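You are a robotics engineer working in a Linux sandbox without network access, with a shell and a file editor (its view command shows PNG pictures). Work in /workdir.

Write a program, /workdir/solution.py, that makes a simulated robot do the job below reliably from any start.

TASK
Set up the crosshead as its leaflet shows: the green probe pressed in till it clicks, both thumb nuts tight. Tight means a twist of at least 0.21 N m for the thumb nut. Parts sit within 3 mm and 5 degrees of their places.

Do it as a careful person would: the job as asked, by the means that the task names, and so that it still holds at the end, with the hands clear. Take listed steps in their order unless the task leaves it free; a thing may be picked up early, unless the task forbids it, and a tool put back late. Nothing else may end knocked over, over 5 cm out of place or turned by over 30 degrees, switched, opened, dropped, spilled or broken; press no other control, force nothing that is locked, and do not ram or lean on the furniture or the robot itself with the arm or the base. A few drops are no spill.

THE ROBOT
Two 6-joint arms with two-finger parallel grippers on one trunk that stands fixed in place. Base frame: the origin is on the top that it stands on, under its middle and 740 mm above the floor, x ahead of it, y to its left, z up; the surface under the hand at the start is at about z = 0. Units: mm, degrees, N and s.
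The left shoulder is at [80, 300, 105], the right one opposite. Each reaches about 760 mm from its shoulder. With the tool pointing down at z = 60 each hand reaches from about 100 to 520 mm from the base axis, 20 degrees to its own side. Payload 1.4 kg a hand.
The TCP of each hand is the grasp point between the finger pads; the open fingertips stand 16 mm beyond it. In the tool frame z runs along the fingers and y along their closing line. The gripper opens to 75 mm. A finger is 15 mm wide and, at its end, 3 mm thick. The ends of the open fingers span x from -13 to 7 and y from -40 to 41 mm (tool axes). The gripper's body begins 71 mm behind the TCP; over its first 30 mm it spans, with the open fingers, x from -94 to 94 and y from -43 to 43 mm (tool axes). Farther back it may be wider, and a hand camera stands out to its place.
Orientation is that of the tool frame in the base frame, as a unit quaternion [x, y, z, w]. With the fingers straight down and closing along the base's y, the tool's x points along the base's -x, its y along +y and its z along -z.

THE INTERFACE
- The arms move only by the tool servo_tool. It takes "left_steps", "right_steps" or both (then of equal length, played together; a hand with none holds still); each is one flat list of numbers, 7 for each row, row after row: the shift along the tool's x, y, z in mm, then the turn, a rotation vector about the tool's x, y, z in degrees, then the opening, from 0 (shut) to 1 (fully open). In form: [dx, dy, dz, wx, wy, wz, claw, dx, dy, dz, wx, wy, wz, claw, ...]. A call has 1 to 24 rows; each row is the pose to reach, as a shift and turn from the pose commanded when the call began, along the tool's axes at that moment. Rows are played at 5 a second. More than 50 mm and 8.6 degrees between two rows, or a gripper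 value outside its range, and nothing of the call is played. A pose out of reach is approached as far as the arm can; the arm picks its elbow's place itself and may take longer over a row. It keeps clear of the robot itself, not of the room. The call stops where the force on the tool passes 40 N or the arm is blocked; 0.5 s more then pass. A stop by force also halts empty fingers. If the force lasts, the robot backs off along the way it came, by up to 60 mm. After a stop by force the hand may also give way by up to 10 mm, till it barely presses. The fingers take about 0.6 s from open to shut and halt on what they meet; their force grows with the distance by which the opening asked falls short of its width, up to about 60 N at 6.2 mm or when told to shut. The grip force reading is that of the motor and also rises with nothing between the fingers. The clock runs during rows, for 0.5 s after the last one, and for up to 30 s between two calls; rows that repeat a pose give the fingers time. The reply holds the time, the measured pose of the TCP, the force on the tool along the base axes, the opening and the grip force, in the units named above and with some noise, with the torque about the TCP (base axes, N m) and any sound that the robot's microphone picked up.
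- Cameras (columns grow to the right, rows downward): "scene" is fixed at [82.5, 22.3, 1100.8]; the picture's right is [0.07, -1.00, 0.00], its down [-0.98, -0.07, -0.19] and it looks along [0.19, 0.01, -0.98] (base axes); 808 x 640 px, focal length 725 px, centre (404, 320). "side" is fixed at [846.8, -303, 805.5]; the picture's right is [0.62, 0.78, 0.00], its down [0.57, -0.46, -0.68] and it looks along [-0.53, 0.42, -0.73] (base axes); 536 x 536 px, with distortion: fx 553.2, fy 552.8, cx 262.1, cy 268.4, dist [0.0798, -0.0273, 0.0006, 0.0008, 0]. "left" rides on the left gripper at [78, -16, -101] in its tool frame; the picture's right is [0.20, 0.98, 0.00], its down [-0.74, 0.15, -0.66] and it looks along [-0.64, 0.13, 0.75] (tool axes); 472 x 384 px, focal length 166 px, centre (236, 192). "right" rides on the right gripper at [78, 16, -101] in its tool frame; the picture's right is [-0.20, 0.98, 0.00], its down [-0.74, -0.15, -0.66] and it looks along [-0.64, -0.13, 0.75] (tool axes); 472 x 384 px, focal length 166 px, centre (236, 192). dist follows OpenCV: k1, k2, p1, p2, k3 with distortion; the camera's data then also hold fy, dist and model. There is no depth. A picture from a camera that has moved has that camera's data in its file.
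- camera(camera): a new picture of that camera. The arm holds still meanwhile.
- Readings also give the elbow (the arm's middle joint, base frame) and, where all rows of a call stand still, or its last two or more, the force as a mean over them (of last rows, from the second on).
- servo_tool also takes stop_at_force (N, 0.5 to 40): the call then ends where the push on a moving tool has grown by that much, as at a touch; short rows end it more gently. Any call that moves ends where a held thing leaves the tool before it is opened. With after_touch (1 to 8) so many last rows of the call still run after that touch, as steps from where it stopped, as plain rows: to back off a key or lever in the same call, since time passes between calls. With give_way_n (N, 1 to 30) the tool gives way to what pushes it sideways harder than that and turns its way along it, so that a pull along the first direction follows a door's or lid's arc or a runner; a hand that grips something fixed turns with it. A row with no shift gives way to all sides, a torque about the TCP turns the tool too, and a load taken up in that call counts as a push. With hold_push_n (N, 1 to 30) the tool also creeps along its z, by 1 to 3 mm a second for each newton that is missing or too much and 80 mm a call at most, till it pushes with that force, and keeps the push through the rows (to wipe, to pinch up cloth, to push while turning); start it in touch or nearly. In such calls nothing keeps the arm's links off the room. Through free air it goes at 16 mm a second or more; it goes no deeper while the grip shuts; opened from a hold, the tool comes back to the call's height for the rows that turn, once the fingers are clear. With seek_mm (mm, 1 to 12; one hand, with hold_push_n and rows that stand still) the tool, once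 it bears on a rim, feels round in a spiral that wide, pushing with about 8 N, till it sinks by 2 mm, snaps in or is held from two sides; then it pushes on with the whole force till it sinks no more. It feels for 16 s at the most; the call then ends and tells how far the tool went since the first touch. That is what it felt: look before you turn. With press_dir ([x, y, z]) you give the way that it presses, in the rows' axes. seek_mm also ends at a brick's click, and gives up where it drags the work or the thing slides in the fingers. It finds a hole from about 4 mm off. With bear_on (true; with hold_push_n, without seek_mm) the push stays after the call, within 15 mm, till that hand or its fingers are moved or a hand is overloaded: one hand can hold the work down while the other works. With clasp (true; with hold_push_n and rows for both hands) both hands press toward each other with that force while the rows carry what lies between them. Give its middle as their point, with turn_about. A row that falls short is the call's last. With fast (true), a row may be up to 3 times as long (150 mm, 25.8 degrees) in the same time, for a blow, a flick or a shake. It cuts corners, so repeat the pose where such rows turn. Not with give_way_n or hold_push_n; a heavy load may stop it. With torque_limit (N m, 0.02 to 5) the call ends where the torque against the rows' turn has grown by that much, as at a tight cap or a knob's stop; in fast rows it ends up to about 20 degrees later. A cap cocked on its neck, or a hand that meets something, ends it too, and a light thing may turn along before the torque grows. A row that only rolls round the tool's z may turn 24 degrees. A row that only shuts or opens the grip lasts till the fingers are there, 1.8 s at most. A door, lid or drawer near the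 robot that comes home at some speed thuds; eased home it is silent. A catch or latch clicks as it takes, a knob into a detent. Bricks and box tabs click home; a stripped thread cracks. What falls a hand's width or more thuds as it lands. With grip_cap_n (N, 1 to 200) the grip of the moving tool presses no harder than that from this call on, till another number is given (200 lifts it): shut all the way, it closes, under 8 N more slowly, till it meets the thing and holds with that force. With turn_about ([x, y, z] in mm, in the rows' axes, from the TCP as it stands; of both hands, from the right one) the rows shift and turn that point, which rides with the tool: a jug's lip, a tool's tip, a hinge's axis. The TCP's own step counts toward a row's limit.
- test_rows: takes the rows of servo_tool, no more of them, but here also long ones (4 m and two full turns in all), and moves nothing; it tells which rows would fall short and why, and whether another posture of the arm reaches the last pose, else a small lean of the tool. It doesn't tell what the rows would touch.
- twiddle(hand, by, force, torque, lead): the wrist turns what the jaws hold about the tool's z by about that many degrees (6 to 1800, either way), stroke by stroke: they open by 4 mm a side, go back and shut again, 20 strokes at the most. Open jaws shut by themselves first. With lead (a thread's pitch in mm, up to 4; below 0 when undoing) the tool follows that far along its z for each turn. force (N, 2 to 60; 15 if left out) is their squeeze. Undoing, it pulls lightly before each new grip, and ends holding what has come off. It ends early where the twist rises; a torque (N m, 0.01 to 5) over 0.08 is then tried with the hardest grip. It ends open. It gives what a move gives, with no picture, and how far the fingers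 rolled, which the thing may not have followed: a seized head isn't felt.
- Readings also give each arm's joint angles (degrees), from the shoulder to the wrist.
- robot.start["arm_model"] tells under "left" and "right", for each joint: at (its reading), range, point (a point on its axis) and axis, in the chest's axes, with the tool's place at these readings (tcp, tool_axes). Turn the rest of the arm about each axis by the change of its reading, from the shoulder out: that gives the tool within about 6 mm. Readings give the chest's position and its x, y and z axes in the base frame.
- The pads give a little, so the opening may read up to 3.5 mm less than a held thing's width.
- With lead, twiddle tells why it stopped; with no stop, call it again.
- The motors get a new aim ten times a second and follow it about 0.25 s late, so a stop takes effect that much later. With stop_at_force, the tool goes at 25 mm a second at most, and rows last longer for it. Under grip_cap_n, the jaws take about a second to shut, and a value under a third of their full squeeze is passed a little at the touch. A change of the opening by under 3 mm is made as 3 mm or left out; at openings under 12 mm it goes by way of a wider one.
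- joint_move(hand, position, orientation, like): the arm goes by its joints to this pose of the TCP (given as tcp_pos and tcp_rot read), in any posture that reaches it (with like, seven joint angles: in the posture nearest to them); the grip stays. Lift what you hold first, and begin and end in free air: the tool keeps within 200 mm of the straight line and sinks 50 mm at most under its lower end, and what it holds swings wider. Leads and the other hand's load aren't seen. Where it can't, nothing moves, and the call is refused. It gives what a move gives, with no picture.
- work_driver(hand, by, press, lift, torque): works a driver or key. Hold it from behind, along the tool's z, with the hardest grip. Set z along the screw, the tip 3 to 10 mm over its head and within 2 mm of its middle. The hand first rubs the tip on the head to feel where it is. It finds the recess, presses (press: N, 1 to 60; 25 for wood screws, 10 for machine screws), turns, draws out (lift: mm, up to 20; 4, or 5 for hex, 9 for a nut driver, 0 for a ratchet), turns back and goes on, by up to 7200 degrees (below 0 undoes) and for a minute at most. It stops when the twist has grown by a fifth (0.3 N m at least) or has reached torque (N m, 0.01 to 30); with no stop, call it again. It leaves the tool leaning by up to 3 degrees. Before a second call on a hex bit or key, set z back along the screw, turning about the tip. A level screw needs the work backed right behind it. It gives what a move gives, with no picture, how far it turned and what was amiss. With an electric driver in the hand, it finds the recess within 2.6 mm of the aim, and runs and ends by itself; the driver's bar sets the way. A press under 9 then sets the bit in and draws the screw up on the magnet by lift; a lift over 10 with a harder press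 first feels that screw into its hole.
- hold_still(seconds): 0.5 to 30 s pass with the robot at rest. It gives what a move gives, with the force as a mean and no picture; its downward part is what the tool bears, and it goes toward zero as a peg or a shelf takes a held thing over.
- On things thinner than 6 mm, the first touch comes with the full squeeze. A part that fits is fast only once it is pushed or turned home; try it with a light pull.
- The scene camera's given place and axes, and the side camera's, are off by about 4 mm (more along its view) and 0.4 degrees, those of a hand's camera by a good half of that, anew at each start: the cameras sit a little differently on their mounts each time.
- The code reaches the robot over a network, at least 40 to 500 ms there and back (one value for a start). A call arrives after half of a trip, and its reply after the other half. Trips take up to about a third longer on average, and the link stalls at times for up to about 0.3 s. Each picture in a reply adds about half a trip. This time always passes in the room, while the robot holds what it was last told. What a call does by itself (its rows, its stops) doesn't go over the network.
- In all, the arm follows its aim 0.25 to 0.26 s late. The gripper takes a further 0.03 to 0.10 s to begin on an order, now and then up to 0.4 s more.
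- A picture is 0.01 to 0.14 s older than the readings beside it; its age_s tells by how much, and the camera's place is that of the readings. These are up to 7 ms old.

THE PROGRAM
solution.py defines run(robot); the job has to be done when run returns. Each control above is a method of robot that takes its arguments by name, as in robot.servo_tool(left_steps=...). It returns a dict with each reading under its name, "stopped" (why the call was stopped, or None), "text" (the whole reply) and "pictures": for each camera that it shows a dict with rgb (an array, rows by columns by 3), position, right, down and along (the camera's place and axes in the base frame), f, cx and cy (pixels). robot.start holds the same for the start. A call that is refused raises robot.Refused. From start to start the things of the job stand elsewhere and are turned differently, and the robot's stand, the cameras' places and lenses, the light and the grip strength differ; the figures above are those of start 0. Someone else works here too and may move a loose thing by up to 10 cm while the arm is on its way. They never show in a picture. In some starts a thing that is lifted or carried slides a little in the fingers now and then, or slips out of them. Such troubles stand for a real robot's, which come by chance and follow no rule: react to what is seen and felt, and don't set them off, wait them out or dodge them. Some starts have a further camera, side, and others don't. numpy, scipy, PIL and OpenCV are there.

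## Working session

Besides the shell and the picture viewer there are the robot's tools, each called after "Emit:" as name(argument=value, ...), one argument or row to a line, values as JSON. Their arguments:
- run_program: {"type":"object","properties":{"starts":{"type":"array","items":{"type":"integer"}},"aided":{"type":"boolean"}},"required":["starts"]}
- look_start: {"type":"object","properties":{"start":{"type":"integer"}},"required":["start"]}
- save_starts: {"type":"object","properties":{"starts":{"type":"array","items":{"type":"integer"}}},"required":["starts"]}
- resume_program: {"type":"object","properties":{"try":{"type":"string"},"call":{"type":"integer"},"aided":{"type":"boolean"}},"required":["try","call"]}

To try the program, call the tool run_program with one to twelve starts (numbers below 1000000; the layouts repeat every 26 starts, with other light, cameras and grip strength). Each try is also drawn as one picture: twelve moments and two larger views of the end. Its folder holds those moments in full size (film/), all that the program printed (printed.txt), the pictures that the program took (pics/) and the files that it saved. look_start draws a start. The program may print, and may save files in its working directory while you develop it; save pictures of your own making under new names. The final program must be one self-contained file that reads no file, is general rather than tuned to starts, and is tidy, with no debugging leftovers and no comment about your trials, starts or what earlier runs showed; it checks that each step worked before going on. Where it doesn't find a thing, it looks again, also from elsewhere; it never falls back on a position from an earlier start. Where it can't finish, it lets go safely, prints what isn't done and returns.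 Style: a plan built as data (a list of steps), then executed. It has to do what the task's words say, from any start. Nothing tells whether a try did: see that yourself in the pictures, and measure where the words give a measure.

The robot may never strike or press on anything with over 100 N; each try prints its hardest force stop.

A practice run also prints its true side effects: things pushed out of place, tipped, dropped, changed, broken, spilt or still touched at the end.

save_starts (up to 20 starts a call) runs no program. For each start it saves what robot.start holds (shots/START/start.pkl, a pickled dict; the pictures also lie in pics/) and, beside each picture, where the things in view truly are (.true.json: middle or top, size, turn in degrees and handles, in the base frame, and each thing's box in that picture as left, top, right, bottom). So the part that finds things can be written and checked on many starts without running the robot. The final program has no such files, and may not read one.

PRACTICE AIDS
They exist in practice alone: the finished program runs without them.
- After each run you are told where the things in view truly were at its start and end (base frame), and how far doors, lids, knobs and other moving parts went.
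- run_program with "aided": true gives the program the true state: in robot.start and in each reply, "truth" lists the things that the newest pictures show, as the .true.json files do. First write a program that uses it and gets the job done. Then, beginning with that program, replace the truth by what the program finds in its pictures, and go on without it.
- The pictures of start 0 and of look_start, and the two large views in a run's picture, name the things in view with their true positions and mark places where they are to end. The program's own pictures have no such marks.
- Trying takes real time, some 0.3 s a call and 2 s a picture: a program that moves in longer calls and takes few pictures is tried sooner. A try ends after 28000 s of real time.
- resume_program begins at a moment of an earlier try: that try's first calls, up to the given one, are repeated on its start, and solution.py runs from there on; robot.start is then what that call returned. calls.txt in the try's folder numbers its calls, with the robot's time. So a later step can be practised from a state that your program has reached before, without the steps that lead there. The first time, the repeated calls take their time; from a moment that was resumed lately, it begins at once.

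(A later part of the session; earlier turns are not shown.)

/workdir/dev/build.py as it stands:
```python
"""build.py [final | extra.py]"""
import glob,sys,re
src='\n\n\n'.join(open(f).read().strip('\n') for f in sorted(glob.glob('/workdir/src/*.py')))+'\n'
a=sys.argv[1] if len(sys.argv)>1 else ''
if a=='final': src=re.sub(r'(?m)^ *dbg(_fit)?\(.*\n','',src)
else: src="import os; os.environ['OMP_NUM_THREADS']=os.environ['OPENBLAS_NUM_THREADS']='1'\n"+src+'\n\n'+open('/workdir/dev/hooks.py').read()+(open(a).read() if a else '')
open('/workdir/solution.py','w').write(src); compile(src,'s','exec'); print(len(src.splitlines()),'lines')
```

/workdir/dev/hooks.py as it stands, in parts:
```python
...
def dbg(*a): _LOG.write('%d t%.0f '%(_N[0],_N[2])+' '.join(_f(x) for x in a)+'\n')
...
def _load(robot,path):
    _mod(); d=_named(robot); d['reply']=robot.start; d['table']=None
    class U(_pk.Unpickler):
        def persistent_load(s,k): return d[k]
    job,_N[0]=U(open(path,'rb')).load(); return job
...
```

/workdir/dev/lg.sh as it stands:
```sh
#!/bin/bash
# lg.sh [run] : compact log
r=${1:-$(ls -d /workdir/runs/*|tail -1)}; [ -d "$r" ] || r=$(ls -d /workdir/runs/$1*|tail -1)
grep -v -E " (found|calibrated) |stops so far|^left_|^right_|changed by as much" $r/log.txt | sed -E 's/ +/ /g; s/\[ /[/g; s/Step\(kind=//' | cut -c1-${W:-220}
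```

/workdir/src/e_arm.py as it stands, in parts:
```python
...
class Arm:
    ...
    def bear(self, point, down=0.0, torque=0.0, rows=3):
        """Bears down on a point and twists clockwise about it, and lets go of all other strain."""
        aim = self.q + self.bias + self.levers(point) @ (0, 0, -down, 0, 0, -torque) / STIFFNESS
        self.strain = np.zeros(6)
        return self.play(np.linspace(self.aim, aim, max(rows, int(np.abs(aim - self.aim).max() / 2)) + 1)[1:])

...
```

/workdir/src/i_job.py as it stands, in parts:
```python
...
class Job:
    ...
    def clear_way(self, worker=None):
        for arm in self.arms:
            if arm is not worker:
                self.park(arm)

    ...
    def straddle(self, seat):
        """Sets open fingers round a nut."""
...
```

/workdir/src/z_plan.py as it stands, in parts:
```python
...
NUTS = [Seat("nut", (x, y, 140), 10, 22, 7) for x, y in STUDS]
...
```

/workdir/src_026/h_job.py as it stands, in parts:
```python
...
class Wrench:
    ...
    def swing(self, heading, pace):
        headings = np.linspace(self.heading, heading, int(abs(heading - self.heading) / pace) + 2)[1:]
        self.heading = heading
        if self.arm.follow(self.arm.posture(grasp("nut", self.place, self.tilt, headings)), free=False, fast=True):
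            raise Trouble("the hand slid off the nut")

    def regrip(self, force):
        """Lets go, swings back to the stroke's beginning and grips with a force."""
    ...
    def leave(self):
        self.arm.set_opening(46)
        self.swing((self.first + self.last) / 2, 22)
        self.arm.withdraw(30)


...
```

View /workdir/tmp/a.png

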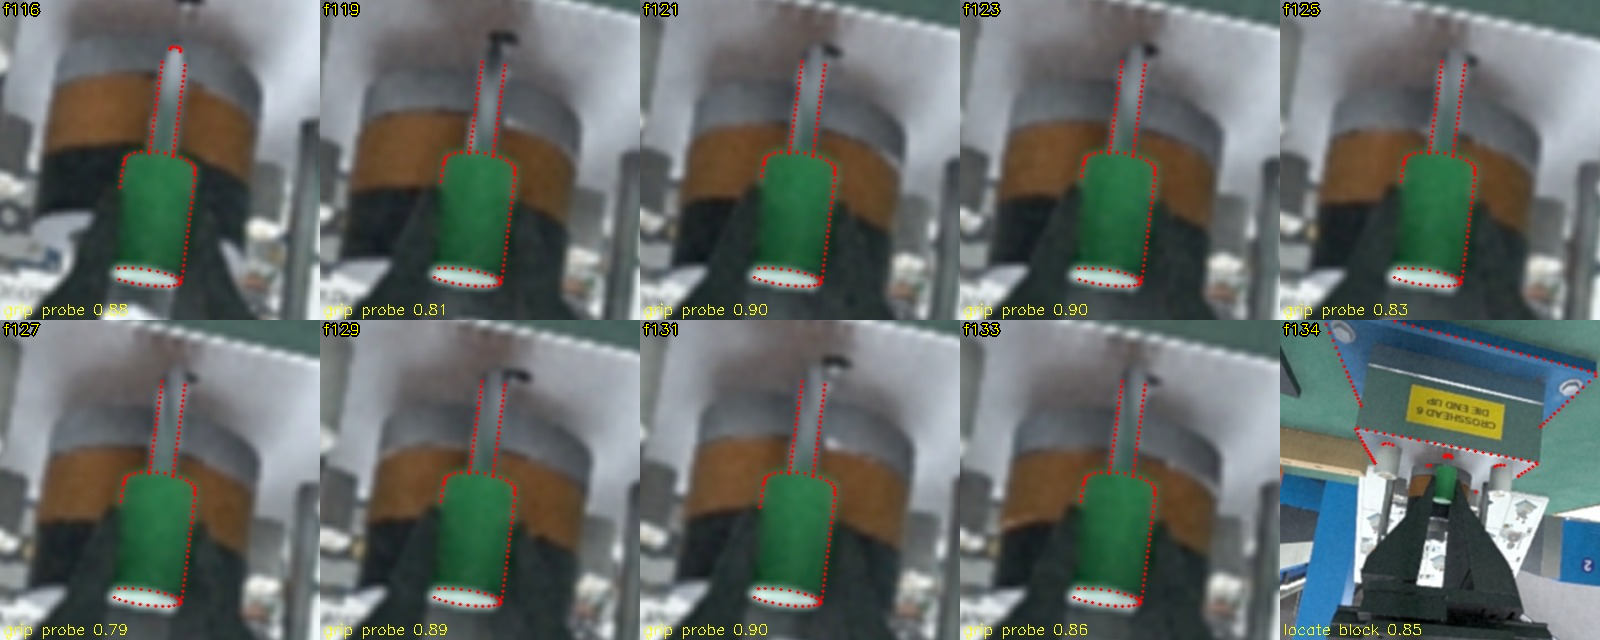

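```bash
cd /workdir/dev; cat > t36.py <<'E'
import re,glob,sys,numpy as np
np.set_printoptions(precision=1,suppress=True,linewidth=200)
V=lambda s:np.array(s.split(),float)
rows=[]
for run in sorted(glob.glob('../runs/%s_*'%sys.argv[1])):
    cur=None
    for l in open(run+'/log.txt'):
        m=re.search(r' hold (\w+) (\w+) (\S+) tilt (\S+)',l)
        if m: cur=dict(run=run.split('start')[1],kind=m[1],tilt=float(m[4]),n=0,rock=0,pecks=[]); rows.append(cur)
        if cur is None: continue
        m=re.search(r' above (\S+) (\S+) \[(.*?)\]',l)
        if m: cur['n']+=1; cur['ab']=V(m[3]); cur['t']=np.array([float(m[1]),float(m[2])])
        m=re.search(r' peck \[(.*?)\]',l)
        if m: cur['pecks'].append(np.r_[V(m[1])[:2]-cur['t'],V(m[1])[2]])
        if ' rocked' in l: cur['rock']+=1
        m=re.search(r' stopped at \[(.*?)\]',l)
        if m: cur['end']=V(m[1])
        m=re.search(r'verified (\w+) (\S+) (\S+) (\S+)',l)
        if m and 'ver' not in cur: cur['ver']=(m[2],m[4])
for r in sorted(rows,key=lambda r:(r['kind'],r['tilt'])):
    if r['n']: print(r['kind'],r['run'],'tilt',r['tilt'],'n',r['n'],'ROCK'*(r['rock']>0),'first',r['pecks'][0],'last',r['pecks'][-1] if r['n']>1 else '','end',r.get('end'),r.get('ver'))
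E
python t36.py 032
```

```text
carrier 19 tilt -10.0 n 1  first [ 0.2  0.2 -4.6] last  end [-0.8  1.1  0.8] ('0.85', '-0.67')
carrier 9 tilt -5.0 n 1  first [ 0.8  0.  -3.7] last  end [-0.7  0.1  0. ] ('0.94', '0.71')
carrier 14 tilt 10.0 n 1  first [ 0.8 -0.6 -2.6] last  end [ 0.3 -0.5 -0.5] ('0.86', '-0.86')
carrier 5 tilt 10.0 n 1  first [ 0.7 -0.3 -3.4] last  end [-0.6  0.1 -1.4] ('0.81', '-1.68')
carrier 8 tilt 10.0 n 1  first [-1.5  0.3 -3.2] last  end [-1.3 -0.5 -0.2] ('0.82', '-1.41')
carrier 12 tilt 15.0 n 1  first [ 1.1  1.3 -3.7] last  end [ 2.   1.  -1.8] ('0.47', '-0.76')
carrier 13 tilt 15.0 n 1  first [ 0.4 -0.4 -2.5] last  end [-1.  -0.5 -0.2] ('0.86', '-1.54')
carrier 4 tilt 15.0 n 1  first [-0.3  0.1 -3.4] last  end [-1.   1.3  0.5] ('0.72', '-1.05')
carrier 18 tilt 20.0 n 1  first [ 0.2  0.5 -2.1] last  end [-0.7  1.   0. ] ('0.77', '-1.00')
carrier 21 tilt 35.0 n 1  first [-1.  -0.  -4.7] last  end [-0.2  0.   0.8] ('0.96', '-0.87')
carrier 6 tilt 40.0 n 1  first [ 0.6  0.3 -2.4] last  end [-0.4  0.2  1.2] ('0.84', '-0.65')
collar 4 tilt 10.0 n 1  first [ 0.3 -0.2 -4.5] last  end [-0.2 -1.1 -0.5] ('0.87', '0.36')
collar 12 tilt 15.0 n 1  first [ 0.7  1.1 -3.7] last  end [ 1.3  0.9 -0.4] ('0.96', '1.19')
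collar 19 tilt 15.0 n 1  first [ 0.1  0.8 -4.1] last  end [-0.3  0.6  0.9] ('0.89', '0.67')
collar 21 tilt 15.0 n 1  first [-0.2 -0.2 -4.4] last  end [-0.4 -0.5  0.3] ('0.88', '1.42')
collar 21 tilt 15.0 n 1  first [ 1.2  0.2 -3. ] last  end [ 1.7  0.1 -0.5] ('0.82', '1.16')
collar 4 tilt 15.0 n 1  first [ 0.5 -1.  -3.4] last  end [ 0.2 -0.3  0.6] ('0.72', '0.72')
collar 12 tilt 20.0 n 1  first [ 1.3 -0.6 -2.5] last  end [2.1 0.1 0.2] ('0.78', '0.55')
collar 19 tilt 20.0 n 1  first [-0.9 -1.  -2.3] last  end [-1.2 -1.4  1.1] ('0.86', '0.96')
collar 9 tilt 40.0 n 2  first [2.2 0.2 1.5] last [ 1.7 -0.4 -0.3] end [2.7 0.5 0.4] ('0.93', '0.54')
collar 9 tilt 45.0 n 1  first [ 0.6 -0.8 -3.6] last  end [ 0.9 -0.5  0.5] ('0.63', '0.47')
die 4 tilt 10.0 n 1  first [-1.2 -0.3 -2.4] last  end [-0.8  1.3  0.6] ('0.83', '-0.39')
die 9 tilt 10.0 n 1  first [-0.5  0.4 -4.4] last  end [-0.6 -0.1  0.7] ('0.90', '-0.25')
die 12 tilt 15.0 n 1  first [ 0.5  0.2 -3.9] last  end [ 0.6  0.3 -0.1] ('0.80', '0.90')
die 13 tilt 15.0 n 1  first [-0.  -1.1 -1.3] last  end [-1.2 -0.1  0.3] ('0.94', '-0.93')
die 14 tilt 15.0 n 1  first [-0.8 -0.4 -4.9] last  end [-1.4  0.6  1.5] ('0.80', '0.40')
die 19 tilt 15.0 n 1  first [-0.7 -1.  -4.2] last  end [-0.6 -1.1  1.8] ('0.83', '0.76')
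die 21 tilt 15.0 n 1  first [-0.   0.9 -4.1] last  end [-0.3  0.9  1.1] ('0.94', '0.53')
die 5 tilt 15.0 n 1  first [-0.3 -0.6 -3.7] last  end [-0.4 -0.3  0.2] ('0.84', '-0.48')
die 6 tilt 15.0 n 1  first [-0.7  1.1 -2.2] last  end [-1.3  0.7  1.1] ('0.94', '-0.53')
die 8 tilt 15.0 n 1  first [-1.6  0.3 -4.8] last  end [-1.3  0.3  0.6] ('0.87', '-0.61')
die 18 tilt 35.0 n 1  first [-0.1  0.4 -4.7] last  end [ 0.1 -1.   0.4] ('0.90', '0.11')
guider 4 tilt -33.0 n 1  first [ 0.1  0.6 -2.4] last  end [0.6 0.3 1. ] ('0.47', '12.39')
guider 12 tilt 5.0 n 1  first [ 1.6  0.1 -3.5] last  end [1.4 0.  2.5] ('0.73', '-0.21')
guider 8 tilt 5.0 n 1  first [-0.6 -0.3 -3.1] last  end [-0.4 -0.2  0.9] ('0.85', '-0.51')
guider 13 tilt 10.0 n 1  first [-0.1 -0.3 -2.5] last  end [ 0.4 -0.4  1.6] ('0.78', '-0.42')
guider 14 tilt 10.0 n 1  first [-0.7 -0.4 -2.8] last  end [-1.  -0.2  0.8] ('0.57', '-0.44')
guider 19 tilt 10.0 n 1  first [ 0.3 -0.1 -3. ] last  end [-0.7  0.   1.1] ('0.69', '1.43')
guider 5 tilt 10.0 n 1  first [-0.7  0.2 -3.9] last  end [-0.9  0.3  1.2] ('0.64', '-0.45')
guider 6 tilt 10.0 n 1  first [ 0.4  0.1 -4.2] last  end [0.8 0.3 1.8] ('0.88', '0.12')
guider 9 tilt 10.0 n 1  first [ 0.5  0.2 -3.5] last  end [ 0.3 -0.3  1. ] ('0.70', '-0.56')
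guider 18 tilt 15.0 n 1  first [ 0.8 -0.3 -2.5] last  end [0.3 0.4 2.5] ('0.69', '-0.11')
guider 21 tilt 15.0 n 1  first [ 0.9  0.3 -4.7] last  end [0.6 0.  1.2] ('0.67', '-0.08')
heater 4 tilt -20.0 n 1  first [ 0.  -0.4 -2. ] last  end [ 0.6 -0.3 -1.1] ('0.95', '-0.10')
heater 12 tilt 5.0 n 1  first [-0.2  0.6 -4.2] last  end [0.1 0.6 0.6] ('0.67', '0.31')
heater 12 tilt 5.0 n 1  first [ 0.2  0.6 -1.8] last  end [-0.8  0.3  1.2] ('0.76', '-0.09')
heater 14 tilt 5.0 n 1  first [-0.8  0.2 -3.6] last  end [0.  0.1 0.3] ('0.75', '-0.26')
heater 14 tilt 5.0 n 1  first [-1.6 -0.1 -6.9] last  end [-1.2  0.6  1.1] ('0.78', '0.77')
heater 18 tilt 5.0 n 1  first [ 0.3 -0.1 -4.8] last  end [ 0.   0.6 -0.3] ('0.89', '1.04')
heater 18 tilt 5.0 n 1  first [-0.2  0.  -2.4] last  end [-0.1  0.6 -0.1] ('0.89', '-0.19')
heater 19 tilt 5.0 n 1  first [-1.1  0.1 -3.4] last  end [-1.8 -0.5  0.1] ('0.77', '-0.56')
heater 19 tilt 5.0 n 1  first [-0.9 -1.4 -5.6] last  end [-0.3 -0.8  1.8] ('0.79', '-0.74')
heater 21 tilt 5.0 n 1  first [ 0.1  0.6 -5.1] last  end [-0.2  0.9 -0.4] ('0.86', '-0.27')
heater 21 tilt 5.0 n 1  first [-0.  -0.4 -3.7] last  end [ 0.2 -0.  -0.3] ('0.85', '-0.44')
heater 4 tilt 5.0 n 1  first [ 0.4  0.9 -4.6] last  end [ 0.   0.8 -0.4] ('0.91', '-0.41')
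heater 4 tilt 5.0 n 1  first [-0.2  0.9 -2.1] last  end [ 0.2  0.3 -0.2] ('0.83', '0.68')
heater 5 tilt 5.0 n 1  first [-0.3 -0.4 -4.5] last  end [-0.3 -0.3  0.5] ('0.84', '-0.59')
heater 5 tilt 5.0 n 1  first [-0.2  0.6 -5.4] last  end [ 0.1 -0.1 -1. ] ('0.86', '0.71')
heater 6 tilt 5.0 n 1  first [-0.1 -0.1 -3.9] last  end [-0.2  0.1  0.9] ('0.94', '-0.27')
heater 6 tilt 5.0 n 1  first [ 0.3 -0.8 -0.6] last  end [ 0.1  0.2 -0.3] ('0.91', '-0.14')
heater 8 tilt 5.0 n 1  first [ 0.1 -0.8 -3.4] last  end [ 0.1 -0.2  0.9] ('0.81', '-0.16')
heater 8 tilt 5.0 n 1  first [ 0.3 -1.1 -4.1] last  end [-0.3 -0.9 -0.4] ('0.87', '-0.11')
heater 9 tilt 5.0 n 1  first [-1.   0.7 -5.2] last  end [-1.  -0.1 -0.3] ('0.86', '-0.58')
heater 13 tilt 35.0 n 1  first [-0.3  0.6 -3.5] last  end [-0.5  0.9 -0. ] ('0.92', '0.19')
heater 13 tilt 35.0 n 1  first [-0.4  0.5 -0.2] last  end [-1.6 -0.1  0.7] ('0.90', '0.04')
heater 14 tilt 35.0 n 2  first [4.5 0.1 2. ] last [ 2.4 -0.6 -0.8] end [ 0.6 -1.2 -0.1] ('0.91', '0.27')
heater 21 tilt 35.0 n 1  first [ 0.8  0.2 -0.7] last  end [-0.4 -0.3  0.1] ('0.92', '-0.15')
heater 21 tilt 35.0 n 1  first [-0.1 -0.1  0.2] last  end [-0.9 -0.1  0.8] ('0.86', '-0.19')
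heater 4 tilt 35.0 n 1  first [ 0.5  0.4 -1. ] last  end [-1.   0.4  0.4] ('0.91', '-0.34')
heater 5 tilt 35.0 n 1  first [-0.8 -0.4 -3.3] last  end [-1.6  0.2  1.4] ('0.80', '0.21')
heater 6 tilt 35.0 n 1  first [ 0.6  0.2 -0.7] last  end [-0.6 -0.3  0.2] ('0.97', '-0.12')
heater 8 tilt 35.0 n 1  first [ 0.   0.1 -0.5] last  end [-0.6  0.1  1.9] ('0.83', '-0.03')
heater 9 tilt 35.0 n 1  first [-0.   0.1 -0.7] last  end [-1.3 -0.3  0.5] ('0.88', '0.04')
heater 9 tilt 40.0 n 2  first [3.2 0.8 1. ] last [ 0.7  1.1 -2.5] end [0.5 0.1 1.4] ('0.92', '-0.09')
heater 12 tilt 45.0 n 1  first [-0.3 -1.3 -0.8] last  end [-1.6 -0.6  1.7] ('0.61', '0.04')
heater 12 tilt 45.0 n 1  first [ 0.1 -0.6 -0.6] last  end [-1.9  0.8  0.8] ('0.79', '-0.10')
heater 13 tilt 45.0 n 1  first [-0.  -0.6  0.6] last  end [-2.4  0.4  0.6] ('0.77', '-0.28')
heater 19 tilt 45.0 n 1  first [-0.  -0.6 -5.2] last  end [-0.3  0.3  0.2] ('0.88', '-0.13')
heater 6 tilt 45.0 n 3  first [ 3.  -2.7  0.9] last [ 1.2 -0.4 -1.1] end [ 0.3  0.  -0.4] ('0.88', '-0.56')
heater 19 tilt 50.0 n 2  first [2.8 1.5 1.5] last [ 1.5  0.8 -0.4] end [ 0.7 -0.5 -0.2] ('0.66', '0.31')
heater 5 tilt 50.0 n 5 ROCK first [ 0.3  0.1 -4.9] last [ 1.8 -1.  -0.5] end [ 1.8  0.7 -0.6] ('0.86', '-0.29')
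heater 8 tilt 50.0 n 1  first [-1.1  0.5  0.2] last  end [-2.7 -0.8  0.8] ('0.83', '-0.02')
heater 9 tilt 60.0 n 2  first [ 1.1 -1.9 -0.2] last [ 0.3 -1.   0.3] end [-0.7 -0.6 -0.8] ('0.80', '-0.38')
heater 14 tilt 65.0 n 12  first [ 2.7 -0.7 -0.1] last [ 3.6 -0.6  1. ] end [ 0.8 -0.  37.5] None
heater 18 tilt 65.0 n 1  first [ 2.2 -0.1  1. ] last  end [-0.4 -3.9 39. ] None
nut 9 tilt 5.0 n 2  first [0.1 0.8 0.1] last [-0.1 -0.6 -1.8] end [0.2 0.6 7.8] ('1.00', '1.30')
nut 4 tilt 10.0 n 2  first [ 0.5 -0.   0.1] last [ 0.4 -0.5 -1.8] end [ 0.  -0.3  7.9] ('0.88', '0.85')
nut 4 tilt 10.0 n 2  first [-0.3 -0.2  1.2] last [ 0.5 -0.1 -1.9] end [ 0.6 -0.5  7.6] ('0.90', '0.74')
nut 9 tilt 10.0 n 3  first [0.  0.3 0.4] last [-0.2  0.5 -2. ] end [-0.4  0.3  7.9] ('0.89', '1.03')
nut 12 tilt 15.0 n 2  first [-0.2 -0.  -0.8] last [ 0.7  0.5 -1.8] end [0.3 0.  8.2] ('0.78', '2.64')
nut 21 tilt 20.0 n 2  first [ 0.4 -0.4  0.1] last [ 0.8  0.1 -1.9] end [ 0.4 -0.2  8. ] ('0.81', '0.99')
nut 21 tilt 20.0 n 2  first [0.3 0.1 0.3] last [ 0.5 -1.  -2.1] end [ 0.3 -0.6  7.7] ('0.89', '0.85')
nut 12 tilt 25.0 n 2  first [ 0.7  0.8 -0.6] last [ 0.2 -1.4 -0.7] end [-0.1  0.3  7.6] ('0.97', '0.66')
nut 19 tilt 45.0 n 4  first [2.4 0.  0.4] last [ 0.7 -1.  -0.1] end [ 1.7 -0.6  7.9] ('0.94', '0.51')
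nut 19 tilt 48.0 n 10  first [ 2.4 -0.  -0. ] last [-0.2 -0.9 -1.2] end [1.9 0.6 7.9] ('0.69', '1.82')
plate 21 tilt -10.0 n 1  first [-0.2 -1.1 -5.2] last  end [-0.1 -0.6 -0.2] ('0.84', '-0.48')
plate 19 tilt 15.0 n 2  first [ 0.3 -0.2 -0.2] last [-0.4  0.1 -3.6] end [-0.3  0.2  0.8] ('0.73', '-0.30')
plate 9 tilt 15.0 n 1  first [ 0.5  0.1 -4.4] last  end [ 0.6 -0.6  0.1] ('0.70', '0.78')
plate 12 tilt 20.0 n 1  first [-0.1  0.8 -3.9] last  end [ 0.3  0.4 -1.1] ('0.35', '0.05')
plate 4 tilt 20.0 n 1  first [ 0.3 -0.8 -3.7] last  end [0.5 0.5 0.9] ('0.86', '0.17')
probe 12 tilt 25.0 n 1  first [-0.   0.6 -3.8] last  end [-0.1 -0.6 10.1] ('0.87', '0.70')
probe 19 tilt 30.0 n 3 ROCK first [ 0.7 -1.1  1.9] last [ 0.1  0.5 -2.5] end [1.  0.3 8.4] ('0.92', '0.21')
probe 21 tilt 40.0 n 2  first [2.  1.7 0.7] last [ 1.1  0.6 -3.6] end [ 0.8 -0.5  9. ] ('0.91', '0.29')
probe 4 tilt 40.0 n 2  first [1.9 2.2 0.6] last [ 1.5 -0.2 -1.2] end [ 0.6 -0.1  9.8] ('0.93', '0.24')
probe 5 tilt 40.0 n 12 ROCK first [-0.1  1.   0.3] last [ 1.1 -0.7  0.5] end [-2.3  2.2 24.1] None
probe 6 tilt 40.0 n 2 ROCK first [ 2.7 -1.   0.7] last [ 1.2 -0.9 -1.9] end [ 0.7 -0.1  8.5] None
probe 8 tilt 40.0 n 2  first [ 3.2 -2.2  0.9] last [ 1.1 -1.1 -1.4] end [0.6 0.4 9.1] None
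probe 9 tilt 40.0 n 9  first [ 1.2 -1.7  0.7] last [ 1.1 -0.2 -3.2] end [1.3 0.5 9.2] ('0.93', '0.32')
ring 12 tilt 10.0 n 1  first [ 0.6 -0.6 -5.4] last  end [-0.4  0.6  0.4] ('0.65', '-0.45')
ring 14 tilt 10.0 n 1  first [-0.2 -0.1 -4.7] last  end [-0.5 -0.   1.4] ('0.71', '0.37')
ring 18 tilt 10.0 n 1  first [-0.9 -0.4 -4.8] last  end [-0.8 -0.5  1.3] ('0.79', '0.62')
ring 19 tilt 10.0 n 1  first [-0.5  0.1 -4. ] last  end [ 0.2 -0.4  0.9] ('0.67', '0.96')
ring 21 tilt 10.0 n 1  first [ 0.1  0.2 -4.6] last  end [-0.1  0.   0.9] ('0.69', '0.90')
ring 4 tilt 10.0 n 2  first [-1.1 -0.6  3.5] last [ 0.9 -0.6 -1.5] end [ 2.5  0.6 -2.9] ('0.92', '0.10')
ring 5 tilt 10.0 n 1  first [-0.3  0.2 -4.2] last  end [-0.6 -0.4  0.9] ('0.64', '-0.33')
ring 8 tilt 10.0 n 1  first [-0.  -0.3 -3.2] last  end [-0.6 -0.9  1.1] ('0.80', '-0.43')
ring 9 tilt 10.0 n 1  first [-0.2  0.  -4.9] last  end [-0.6 -0.1  1.3] ('0.70', '-0.06')
ring 13 tilt 15.0 n 1  first [ 0.7  0.1 -1.1] last  end [-0.8  0.1  1.3] ('0.75', '0.45')
ring 6 tilt 15.0 n 2  first [-0.6 -0.3  2.3] last [ 0.4 -0.6 -4.3] end [-0.  -0.5 -0.3] ('0.85', '0.19')
sleeve 12 tilt 10.0 n 1  first [-1.2  0.7 -3.9] last  end [0.3 0.4 0.6] ('0.51', '-0.16')
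sleeve 14 tilt 10.0 n 1  first [ 0.2 -0.1 -2. ] last  end [-0.2 -0.2  0.1] ('0.79', '0.74')
sleeve 18 tilt 10.0 n 1  first [-0.5  0.3 -2.8] last  end [-0.7  0.1  1.4] ('0.45', '0.06')
sleeve 19 tilt 10.0 n 1  first [ 0.2 -0.4 -4.6] last  end [-0.6 -0.1  1.8] ('0.53', '0.82')
sleeve 21 tilt 10.0 n 1  first [ 0.4 -0.1 -3.7] last  end [-0.2 -0.2  0.9] ('0.58', '0.18')
sleeve 4 tilt 10.0 n 1  first [ 0.5 -0.2 -4.1] last  end [ 0.9 -0.   0.3] ('0.82', '0.02')
sleeve 5 tilt 10.0 n 1  first [ 1.1  0.4 -3.4] last  end [1.4 0.8 0.8] ('0.39', '0.18')
sleeve 6 tilt 10.0 n 1  first [ 0.8 -0.8 -4.7] last  end [ 0.3 -0.1  0.3] ('0.88', '-0.09')
sleeve 8 tilt 10.0 n 1  first [-0.1 -0.3 -4.1] last  end [-1.  -0.3  1.7] ('0.76', '0.93')
sleeve 9 tilt 10.0 n 1  first [ 0.1 -0.1 -4.3] last  end [0.7 0.3 0.6] ('0.69', '0.99')
sleeve 13 tilt 15.0 n 1  first [-1.5 -1.1 -5.8] last  end [ 0.1 -0.2  1.5] ('0.82', '0.65')
```

```bash
cd /workdir; W=110 dev/lg.sh 032_start21 | awk '/STATE 19/{p=1} p' | grep -v -E "locate block|swept|anchor" | awk '{ $2=""; print }' | tr '\n' ';' | sed 's/STOPPED stopped in row/STOP/g; s/;/; /g' | cut -c1-14000
```

```text
410  STATE 19 call 410; 410  strokes right 5.00 103.20 -41.80; 418  stroke 144.89 28.50 0.07 0.05; 422  stroke 289.72 27.30 0.14 0.07; 426  stroke 435.03 27.30 0.12 0.06; 430  stroke 580.06 27.30 0.15 0.10; 434  stroke 725.55 27.30 0.06 0.06; 438  stroke 871.27 27.30 0.03 0.08; 442  stroke 1016.80 27.30 0.05 0.07; 446  stroke 1161.92 27.60 0.07 0.06; 451  stroke 1306.46 27.30 0.15 0.09; 455  stroke 1451.47 27.30 0.11 0.08; 459  stroke 1596.43 27.30 0.11 0.09; 464  stroke 1741.47 27.60 0.10 0.04; 468  stroke 1871.71 27.60 0.15 0.08; 472  TRUTH thumb nut [325. -133. 148.] 0; 472  #160 inspect nut agree 0.82 n 60; 472  verified nut 0.82 60 1.76 [0.82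 0.78 0.49 0.15 0.10]; 472  STATE 20 call 472; 472  hold nut right 3.13 tilt 20 [0.19 0. 7.38] -30 20 bank 0.00; 474  #161 locate nut agree 1.00 n 62; 474  sighted nut [318.62 -475.77 -1.39] [318.37 -474.89 -0.02] 1.00; 476  TRUTH copper paste tin [710. -595. 30.] 0; 476  #162 locate nut agree 1.00 n 65; 476  sighted nut [318.18 -475.3 -0.33] [317.92 -475.13 -0.02] 1.00; 479  at grasp [0.14 0.71 0.81 0.01 -0.02 -0.11] [2.8 -2.8 0.6]; 480  shut 28.80 59.90 [1.34 0.36 1.36 -0.11 0.17 0.09] [-0.01 0.44 0.17]; 482  TRUTH thumb nut [317. -480. 27.] 1; 482  #163 grip nut agree 0.90 n 62; 484  TRUTH thumb nut [325. -215. 168.] 0; 484  #166 grip nut agree 0.73 n 57; 486  TRUTH thumb nut [326. -215. 159.] 1; 488  above 0 4.20 [0.3 3.65 3.03]; 489  peck [0.31 4.32 0.28] [0.34 0.39 -2.9 0.01 -0.09 -0.04]; 490  sank [-0.03 4.3 0.16] [0.13 -0.26 -4.97 0.06 0.02 0.05]; 491  TRUTH thumb nut [324. -213. 157.] 1; 491  stopped at [0.21 3.99 10.45]; 491  #169 grip nut agree 0.82 n 58; 491  slid [0.69 3.93 0.01]; 494  above 0 0 [-0.02 -0.7 2.11]; 495  peck [0.48 -1. -2.15] [-0.62 0.85 -2.03 -0.1 -0.28 -0.03]; 496  sank [0.1 -1.22 -2.34] [-0.57 -0.05 -5.5 0.04 -0.2 0. ]; 497  TRUTH thumb nut [325. -217. 154.] 0; 497  stopped at [0.3 -0.62 7.71]; 498  seat nut [0.52 -0.38 7.93]; 501  #172 inspect nut agree 0.89 n 61; 501  verified nut 0.89 61 0.85 [0.89 0.87]; 501  STATE 21 call 501; 501  strokes right 5.00 98.63 -66.37; 508  stroke 165.25 27.00 0.13 0.09; 513  stroke 330.20 28.80 0.09 0.11; 517  stroke 495.15 28.80 0.12 0.06; 521  stroke 660.42 27.30 0.11 0.10; 525  stroke 825.32 29.10 0.07 0.07; 529  stroke 990.89 28.50 0.04 0.05; 533  stroke 1156.16 27.30 0.01 0.05; 537  stroke 1321.48 29.40 0.04 0.07; 541  stroke 1486.69 28.50 0.11 0.02; 545  stroke 1651.88 27.60 0.06 0.06; 549  stroke 1817.07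 29.10 0.07 0.09; 553  stroke 1871.86 28.80 0.08 0.01; 557  TRUTH thumb nut [325. -217. 148.] 0; 557  #176 inspect nut agree 0.93 n 61; 557  verified nut 0.93 61 1.34 [0.93 0.92 0.29 0.25 0.12]; 557  STATE 22 call 557; 557  strokes right 5.00 98.63 -66.37; 565  snug 59.18 0.15 29.10 0.05; 566  snug 19.48 0.11 29.10 0.07; 567  snug -20.30 0.14 29.10 0.06; 568  snug -60.15 0.12 29.10 0.04; 572  snug 59.44 0.13 27.30 0.02; 573  snug 19.56 0.08 27.30 0.02; 574  snug -20.04 0.14 27.30 0.09; 575  snug -59.93 0.11 27.30 0.06; 579  snug 59.22 0.14 29.10 0.04; 580  snug 19.50 0.10 29.10 0.10; 581  snug -19.35 0.25 29.10 0.13; 582  snug -57.82 0.36 27.30 0.17; 586  snug 61.96 0.54 27.30 0.44; 590  twist 0.57 1.20 28.20 0.39 0.23; 591  twist 0.57 1.02 28.20 0.40 0.23; 592  twist 0.57 0.96 28.20 0.42 0.26; 593  twist 0.57 0.97 28.20 0.41 0.21; 594  twist 0.57 0.76 28.20 0.45 0.27; 595  twist 0.57 0.81 28.20 0.43 0.25; 596  twist 0.57 0.87 28.20 0.42 0.27; 597  twist 0.57 0.97 28.20 0.41 0.28; 598  twist 0.57 1.01 28.20 0.40 0.24; 599  twist 0.57 1.06 28.20 0.39 0.24; 600  twist 0.57 0.82 28.20 0.44 0.28; 601  twist 0.57 0.82 28.20 0.43 0.27; 602  twist 0.57 0.89 28.20 0.43 0.27; 603  twist 0.57 0.95 28.20 0.40 0.28; 608  snug 59.96 0.28 28.80 0.19; 609  snug 22.55 0.47 29.10 0.34; 613  twist 0.57 2.15 28.20 0.21 0.18; 614  twist 0.57 2.51 27.90 0.17 0.08; 615  twist 0.57 3.27 27.30 0.05 -0.03; 616  twist 0.57 2.01 27.30 0.23 0.16; 617  twist 0.57 1.20 27.00 0.36 0.27; 618  twist 0.57 0.76 27.00 0.45 0.29; 619  twist 0.57 0.85 27.00 0.42 0.26; 620  twist 0.57 0.84 27.00 0.44 0.32; 621  twist 0.57 0.71 27.00 0.44 0.30; 622  twist 0.57 1.00 27.00 0.40 0.30; 623  twist 0.57 0.59 27.00 0.47 0.29; 624  twist 0.57 0.78 27.00 0.44 0.27; 625  twist 0.57 0.47 27.00 0.49 0.30; 626  twist 0.57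 0.69 27.00 0.46 0.29; 632  snug 61.83 0.51 28.50 0.33; 636  twist 0.57 1.09 28.80 0.40 0.22; 637  twist 0.57 1.02 28.80 0.41 0.32; 638  twist 0.57 0.50 28.80 0.48 0.34; 639  twist 0.57 0.52 28.80 0.49 0.30; 640  twist 0.57 0.59 28.80 0.47 0.27; 644  STATE 23 call 644; 644  strokes right 5.00 103.20 -41.80; 651  snug 64.91 0.32 27.60 0.29; 652  snug 27.02 0.40 27.60 0.29; 653  snug -10.69 0.46 27.60 0.26; 654  snug -39.22 0.53 27.90 0.33; 658  twist 0.61 2.00 27.00 0.31 0.21; 659  twist 0.61 1.43 27.00 0.37 0.21; 660  twist 0.61 1.18 27.00 0.42 0.22; 661  twist 0.61 1.25 27.00 0.41 0.22; 662  twist 0.61 1.18 27.00 0.42 0.38; 663  twist 0.61 1.12 27.00 0.43 0.21; 664  twist 0.61 1.34 27.00 0.39 0.23; 665  twist 0.61 1.22 27.00 0.40 0.21; 666  twist 0.61 1.02 27.00 0.44 0.21; 667  twist 0.61 1.12 27.00 0.43 0.22; 668  twist 0.61 1.30 27.00 0.40 0.25; 669  twist 0.61 1.19 27.00 0.41 0.25; 670  twist 0.61 1.05 27.00 0.44 0.23; 671  twist 0.61 1.09 27.00 0.44 0.35; 676  snug 65.93 0.49 27.30 0.36; 680  twist 0.61 1.30 28.20 0.42 0.20; 681  twist 0.61 1.08 28.20 0.44 0.21; 682  twist 0.61 1.16 28.20 0.42 0.22; 683  twist 0.61 1.07 28.20 0.44 0.34; 684  twist 0.61 1.08 28.20 0.43 0.26; 685  twist 0.61 1.19 28.20 0.41 0.35; 686  twist 0.61 0.97 28.20 0.45 0.25; 687  twist 0.61 0.99 28.20 0.45 0.22; 688  twist 0.61 1.02 28.20 0.44 0.28; 689  twist 0.61 1.04 28.20 0.45 0.26; 690  twist 0.61 0.97 28.20 0.45 0.25; 691  twist 0.61 0.74 28.20 0.49 0.27; 692  twist 0.61 0.88 28.20 0.46 0.30; 693  twist 0.61 0.78 28.20 0.48 0.26; 698  snug 65.15 0.37 29.10 0.22; 699  snug 27.66 0.46 28.50 0.29; 700  STOP 6 (right hand): the held thing left the tool;  the commanded pose is now the m; 700  snug -7.16 -0.00 0.00 -0.01; 705  twist 0.61 1.51 28.80 0.36 0.24; 706  twist 0.61 1.74 28.50 0.33 0.19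; 707  twist 0.61 1.74 28.50 0.35 0.15; 708  twist 0.61 2.17 28.20 0.27 0.06; 709  twist 0.61 3.16 27.60 0.12 0.03; 710  twist 0.61 3.44 27.00 0.06 0.07; 711  twist 0.61 1.69 27.00 0.34 0.24; 712  twist 0.61 1.48 27.00 0.38 0.30; 713  twist 0.61 1.03 27.00 0.45 0.40; 714  twist 0.61 1.32 27.00 0.41 0.23; 715  twist 0.61 0.76 27.00 0.49 0.25; 716  twist 0.61 1.06 27.00 0.44 0.30; 717  twist 0.61 1.05 27.00 0.43 0.28; 718  twist 0.61 0.85 27.00 0.47 0.27; 725  snug 66.35 0.55 28.50 0.35; 730  twist 0.61 1.32 28.80 0.43 0.25; 731  twist 0.61 1.02 28.80 0.44 0.32; 732  twist 0.61 0.99 28.80 0.46 0.42; 733  twist 0.61 0.91 28.80 0.46 0.27; 734  twist 0.61 0.88 28.80 0.46 0.26; 735  twist 0.61 0.93 28.80 0.46 0.28; 736  twist 0.61 0.89 28.80 0.47 0.23; 737  twist 0.61 0.77 28.80 0.48 0.34; 738  twist 0.61 0.74 28.80 0.49 0.28; 739  twist 0.61 0.89 28.80 0.47 0.30; 740  twist 0.61 0.83 28.80 0.47 0.25; 741  twist 0.61 0.88 28.80 0.47 0.29; 742  twist 0.61 0.79 28.80 0.48 0.28; 743  twist 0.61 0.79 28.80 0.48 0.31; 748  snug 64.49 0.24 27.30 0.16; 749  snug 25.02 0.14 28.50 0.08; 750  snug -13.27 0.36 29.10 0.19; 751  snug -38.62 0.62 27.90 0.40; 755  twist 0.61 0.92 27.00 0.47 0.27; 756  twist 0.61 0.84 27.00 0.47 0.27; 757  twist 0.61 0.69 27.00 0.50 0.28; 758  twist 0.61 0.82 27.00 0.47 0.30; 759  twist 0.61 0.64 27.00 0.50 0.29; 760  twist 0.61 0.73 27.00 0.49 0.34; 761  twist 0.61 0.59 27.00 0.52 0.34; 762  twist 0.61 0.63 27.00 0.49 0.33; 763  twist 0.61 0.48 27.00 0.54 0.34; 764  twist 0.61 0.68 27.00 0.49 0.31; 765  twist 0.61 0.60 27.00 0.51 0.42; 766  twist 0.61 0.64 27.00 0.50 0.38; 767  twist 0.61 0.65 27.00 0.51 0.41; 768  twist 0.61 0.64 27.00 0.50 0.36; 773  snug 64.68 0.31 29.10 0.21; 774  snug 27.09 0.44 28.50 0.32; 775  STOP 5 (right hand): the held thing left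 the tool;  the commanded pose is now the m; 775  snug -2.75 -0.00 0.00 -0.01; 780  twist 0.61 2.40 28.20 0.24 0.16; 781  twist 0.61 2.52 27.90 0.18 0.05; 782  twist 0.61 3.69 27.30 0.00 -0.13; 783  twist 0.61 2.07 27.00 0.27 0.16; 784  twist 0.61 1.07 27.00 0.43 0.25; 785  twist 0.61 0.80 27.00 0.48 0.28; 786  twist 0.61 0.71 27.00 0.50 0.32; 787  twist 0.61 0.66 27.00 0.51 0.27; 788  twist 0.61 0.73 27.00 0.49 0.34; 789  twist 0.61 0.80 27.00 0.49 0.43; 790  twist 0.61 0.59 27.00 0.51 0.29; 791  twist 0.61 0.70 27.00 0.49 0.31; 792  twist 0.61 0.57 27.00 0.52 0.31; 793  twist 0.61 0.78 27.00 0.48 0.41; 798  snug 66.13 0.50 29.10 0.34; 802  twist 0.61 1.06 28.80 0.44 0.27; 803  twist 0.61 0.70 28.80 0.50 0.32; 804  twist 0.61 0.83 28.80 0.47 0.31; 805  twist 0.61 0.81 28.80 0.47 0.37; 806  twist 0.61 0.80 28.80 0.49 0.29; 807  twist 0.61 0.89 28.80 0.46 0.34; 808  twist 0.61 0.82 28.80 0.49 0.30; 809  twist 0.61 0.98 28.80 0.45 0.29; 810  twist 0.61 0.86 28.80 0.48 0.27; 811  twist 0.61 0.85 28.80 0.48 0.35; 812  twist 0.61 1.20 28.80 0.41 0.34; 813  twist 0.61 1.13 28.80 0.42 0.23; 814  twist 0.61 1.48 28.50 0.38 0.23; 815  twist 0.61 1.87 28.50 0.30 0.16; 820  snug 66.64 0.58 28.20 0.48; 824  twist 0.61 0.98 28.80 0.48 0.31; 825  twist 0.61 0.62 28.80 0.51 0.33; 826  twist 0.61 0.69 28.80 0.49 0.32; 827  twist 0.61 0.62 28.80 0.51 0.40; 828  twist 0.61 0.59 28.80 0.51 0.34; 829  twist 0.61 0.64 28.80 0.50 0.30; 830  twist 0.61 0.50 28.80 0.53 0.31; 831  twist 0.61 0.68 28.80 0.49 0.34; 832  twist 0.61 0.53 28.80 0.53 0.24; 833  twist 0.61 0.58 28.80 0.52 0.42; 834  twist 0.61 0.49 28.80 0.52 0.29; 838  STATE 24 call 838; 838  strokes right 5.00 98.63 -66.37; 845  snug 62.46 0.53 28.20 0.35; 849  twist 0.57 0.61 28.80 0.49 0.35; 850  twist 0.57 0.27 28.80 0.54 0.40; 851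  twist 0.57 0.12 28.80 0.55 0.39; 852  twist 0.57 0.19 28.80 0.54 0.40; 856  STATE 25 call 856; 858  END real 2302; 
```

```bash
cd /workdir/dev; cat ed.py; cat > e5.py <<'E'
def devrun(robot):
    job=_load(robot,'/workdir/runs/032_start21/state_22.pkl')
    def nuts():
        r=robot.camera(camera='scene'); r2=robot.camera(camera=arm.side)
        return [(t['name'][:7],t['centre'],t['yaw'],t['tilt']) for t in r2['truth'] if 'nut' in t['name'] or 'plate' in t['name']]
    for seat,limit in ((NUTS[1],0.5),(NUTS[0],0.72),(NUTS[1],0.72),(NUTS[0],0.72)):
        w=job.straddle(seat); arm=w.arm; total=0; done=False
        dbg('NUT',nuts())
        for k in range(6):
            w.regrip(200); n=0; high=0
            while w.heading>w.last+5:
                b=w.heading
                if w.twist<0.22 and n>0 and seat is NUTS[1] and limit==0.5: w.swing(b-5,2.5)
                elif arm.bear(w.place,0,0.85,rows=2): break
                total+=b-w.heading; n+=1
                dbg('T %.0f %.1f w%.1f L%.2f r%.2f'%(total,b-w.heading,arm.width,w.twist,arm.reply[arm.side+'_wrist_torque'][2]))
                if n%15==0: dbg('NUT',nuts())
                high=high+1 if w.twist>limit else 0
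                if high==4: done=True; break
            arm.bear(w.place)
            if done: break
            w.first=w.heading+45*((w.middle*2-w.last-w.heading)//45)
        w.leave(); dbg('NUT',nuts())
    job.clear_way()
E
python build.py e5.py; grep -n "^55[5-9] \|^56[0-2] " ../runs/032_start21/calls.txt
```

```text
class Ed:
    def __init__(s,n):
        import glob; s.p=glob.glob('/workdir/src/%s*.py'%n)[0]; s.s=open(s.p).read()
    def rep(s,a,b):
        assert s.s.count(a)==1,(s.s.count(a),a); s.s=s.s.replace(a,b); return s
    def cut(s,a,b,new=''):
        """replace from a up to (not including) b"""
        i=s.s.index(a); j=s.s.index(b,i+1) if b else len(s.s); old=s.s[i:j]; s.s=s.s[:i]+new+s.s[j:]; return old
    def save(s): open(s.p,'w').write(s.s)
2009 lines
555:555 881.3 s servo_tool
556:556 882.9 s servo_tool
557:557 883.3 s camera
558:558 885.2 s servo_tool
559:559 885.5 s camera
560:560 888.1 s servo_tool
561:561 889.1 s servo_tool
562:562 890.8 s servo_tool
```

Emit:
resume_program(
  try="032_start21",
  call=557,
  aided=true,
)

```text
start 21: the program ran to its end; ended at 1370 s after 410 calls; force stops 0; side effects: none; picture: runs/033_start21/film.png
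truly, at the start (base frame, mm): flow sleeve middle [283.0, -317.0, 20.0], turned -16.0 degrees; brass guider middle [439.0, -9.0, 22.0], turned 90.0 degrees; melt ring middle [532.0, -332.0, 8.0], turned -85.0 degrees; die carrier middle [324.0, 197.0, 11.0], turned 62.0 degrees; nosed die middle [145.0, 21.0, 13.0], turned -38.0 degrees; clamp plate middle [471.0, -169.0, 5.0], turned -53.0 degrees; thrust collar middle [181.0, -191.0, 5.0], turned -180.0 degrees; thrust collar middle [258.0, -55.0, 5.0], turned -167.0 degrees; cartridge heater middle [375.0, -583.0, 29.0], turned 22.0 degrees; cartridge heater middle [528.0, -270.0, 29.0], turned 152.0 degrees; cartridge heater middle [368.0, -298.0, 29.0], turned -26.0 degrees; cartridge heater middle [519.0, -414.0, 29.0], turned -113.0 degrees; thumb nut middle [319.0, -388.0, 7.0], turned 99.0 degrees; thumb nut middle [320.0, -481.0, 7.0], turned -29.0 degrees; heat probe middle [470.0, -305.0, 45.0], turned -90.0 degrees; tooling clipboard middle [650.0, 305.0, 6.0], turned -83.0 degrees
truly, at the end (base frame, mm): flow sleeve middle [325.0, -175.0, 60.0], turned 73.0 degrees; brass guider middle [325.0, -175.0, 90.0], turned 141.0 degrees; melt ring middle [325.0, -174.0, 88.0], turned 25.0 degrees; die carrier middle [325.0, -174.0, 101.0], turned 12.0 degrees; nosed die middle [325.0, -174.0, 117.0], turned -59.0 degrees; clamp plate middle [325.0, -175.0, 126.0], turned -91.0 degrees; thrust collar middle [325.0, -216.0, 135.0], turned -173.0 degrees; thrust collar middle [326.0, -133.0, 136.0], turned 172.0 degrees; cartridge heater middle [365.0, -215.0, 61.0], turned 42.0 degrees; cartridge heater middle [285.0, -215.0, 61.0], turned 152.0 degrees; cartridge heater middle [365.0, -135.0, 61.0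], turned -6.0 degrees; cartridge heater middle [285.0, -135.0, 61.0], turned -113.0 degrees; thumb nut middle [325.0, -133.0, 147.0], turned -168.0 degrees; thumb nut middle [325.0, -217.0, 147.0], turned -146.0 degrees; heat probe middle [283.0, -175.0, 69.0], turned -90.0 degrees
```

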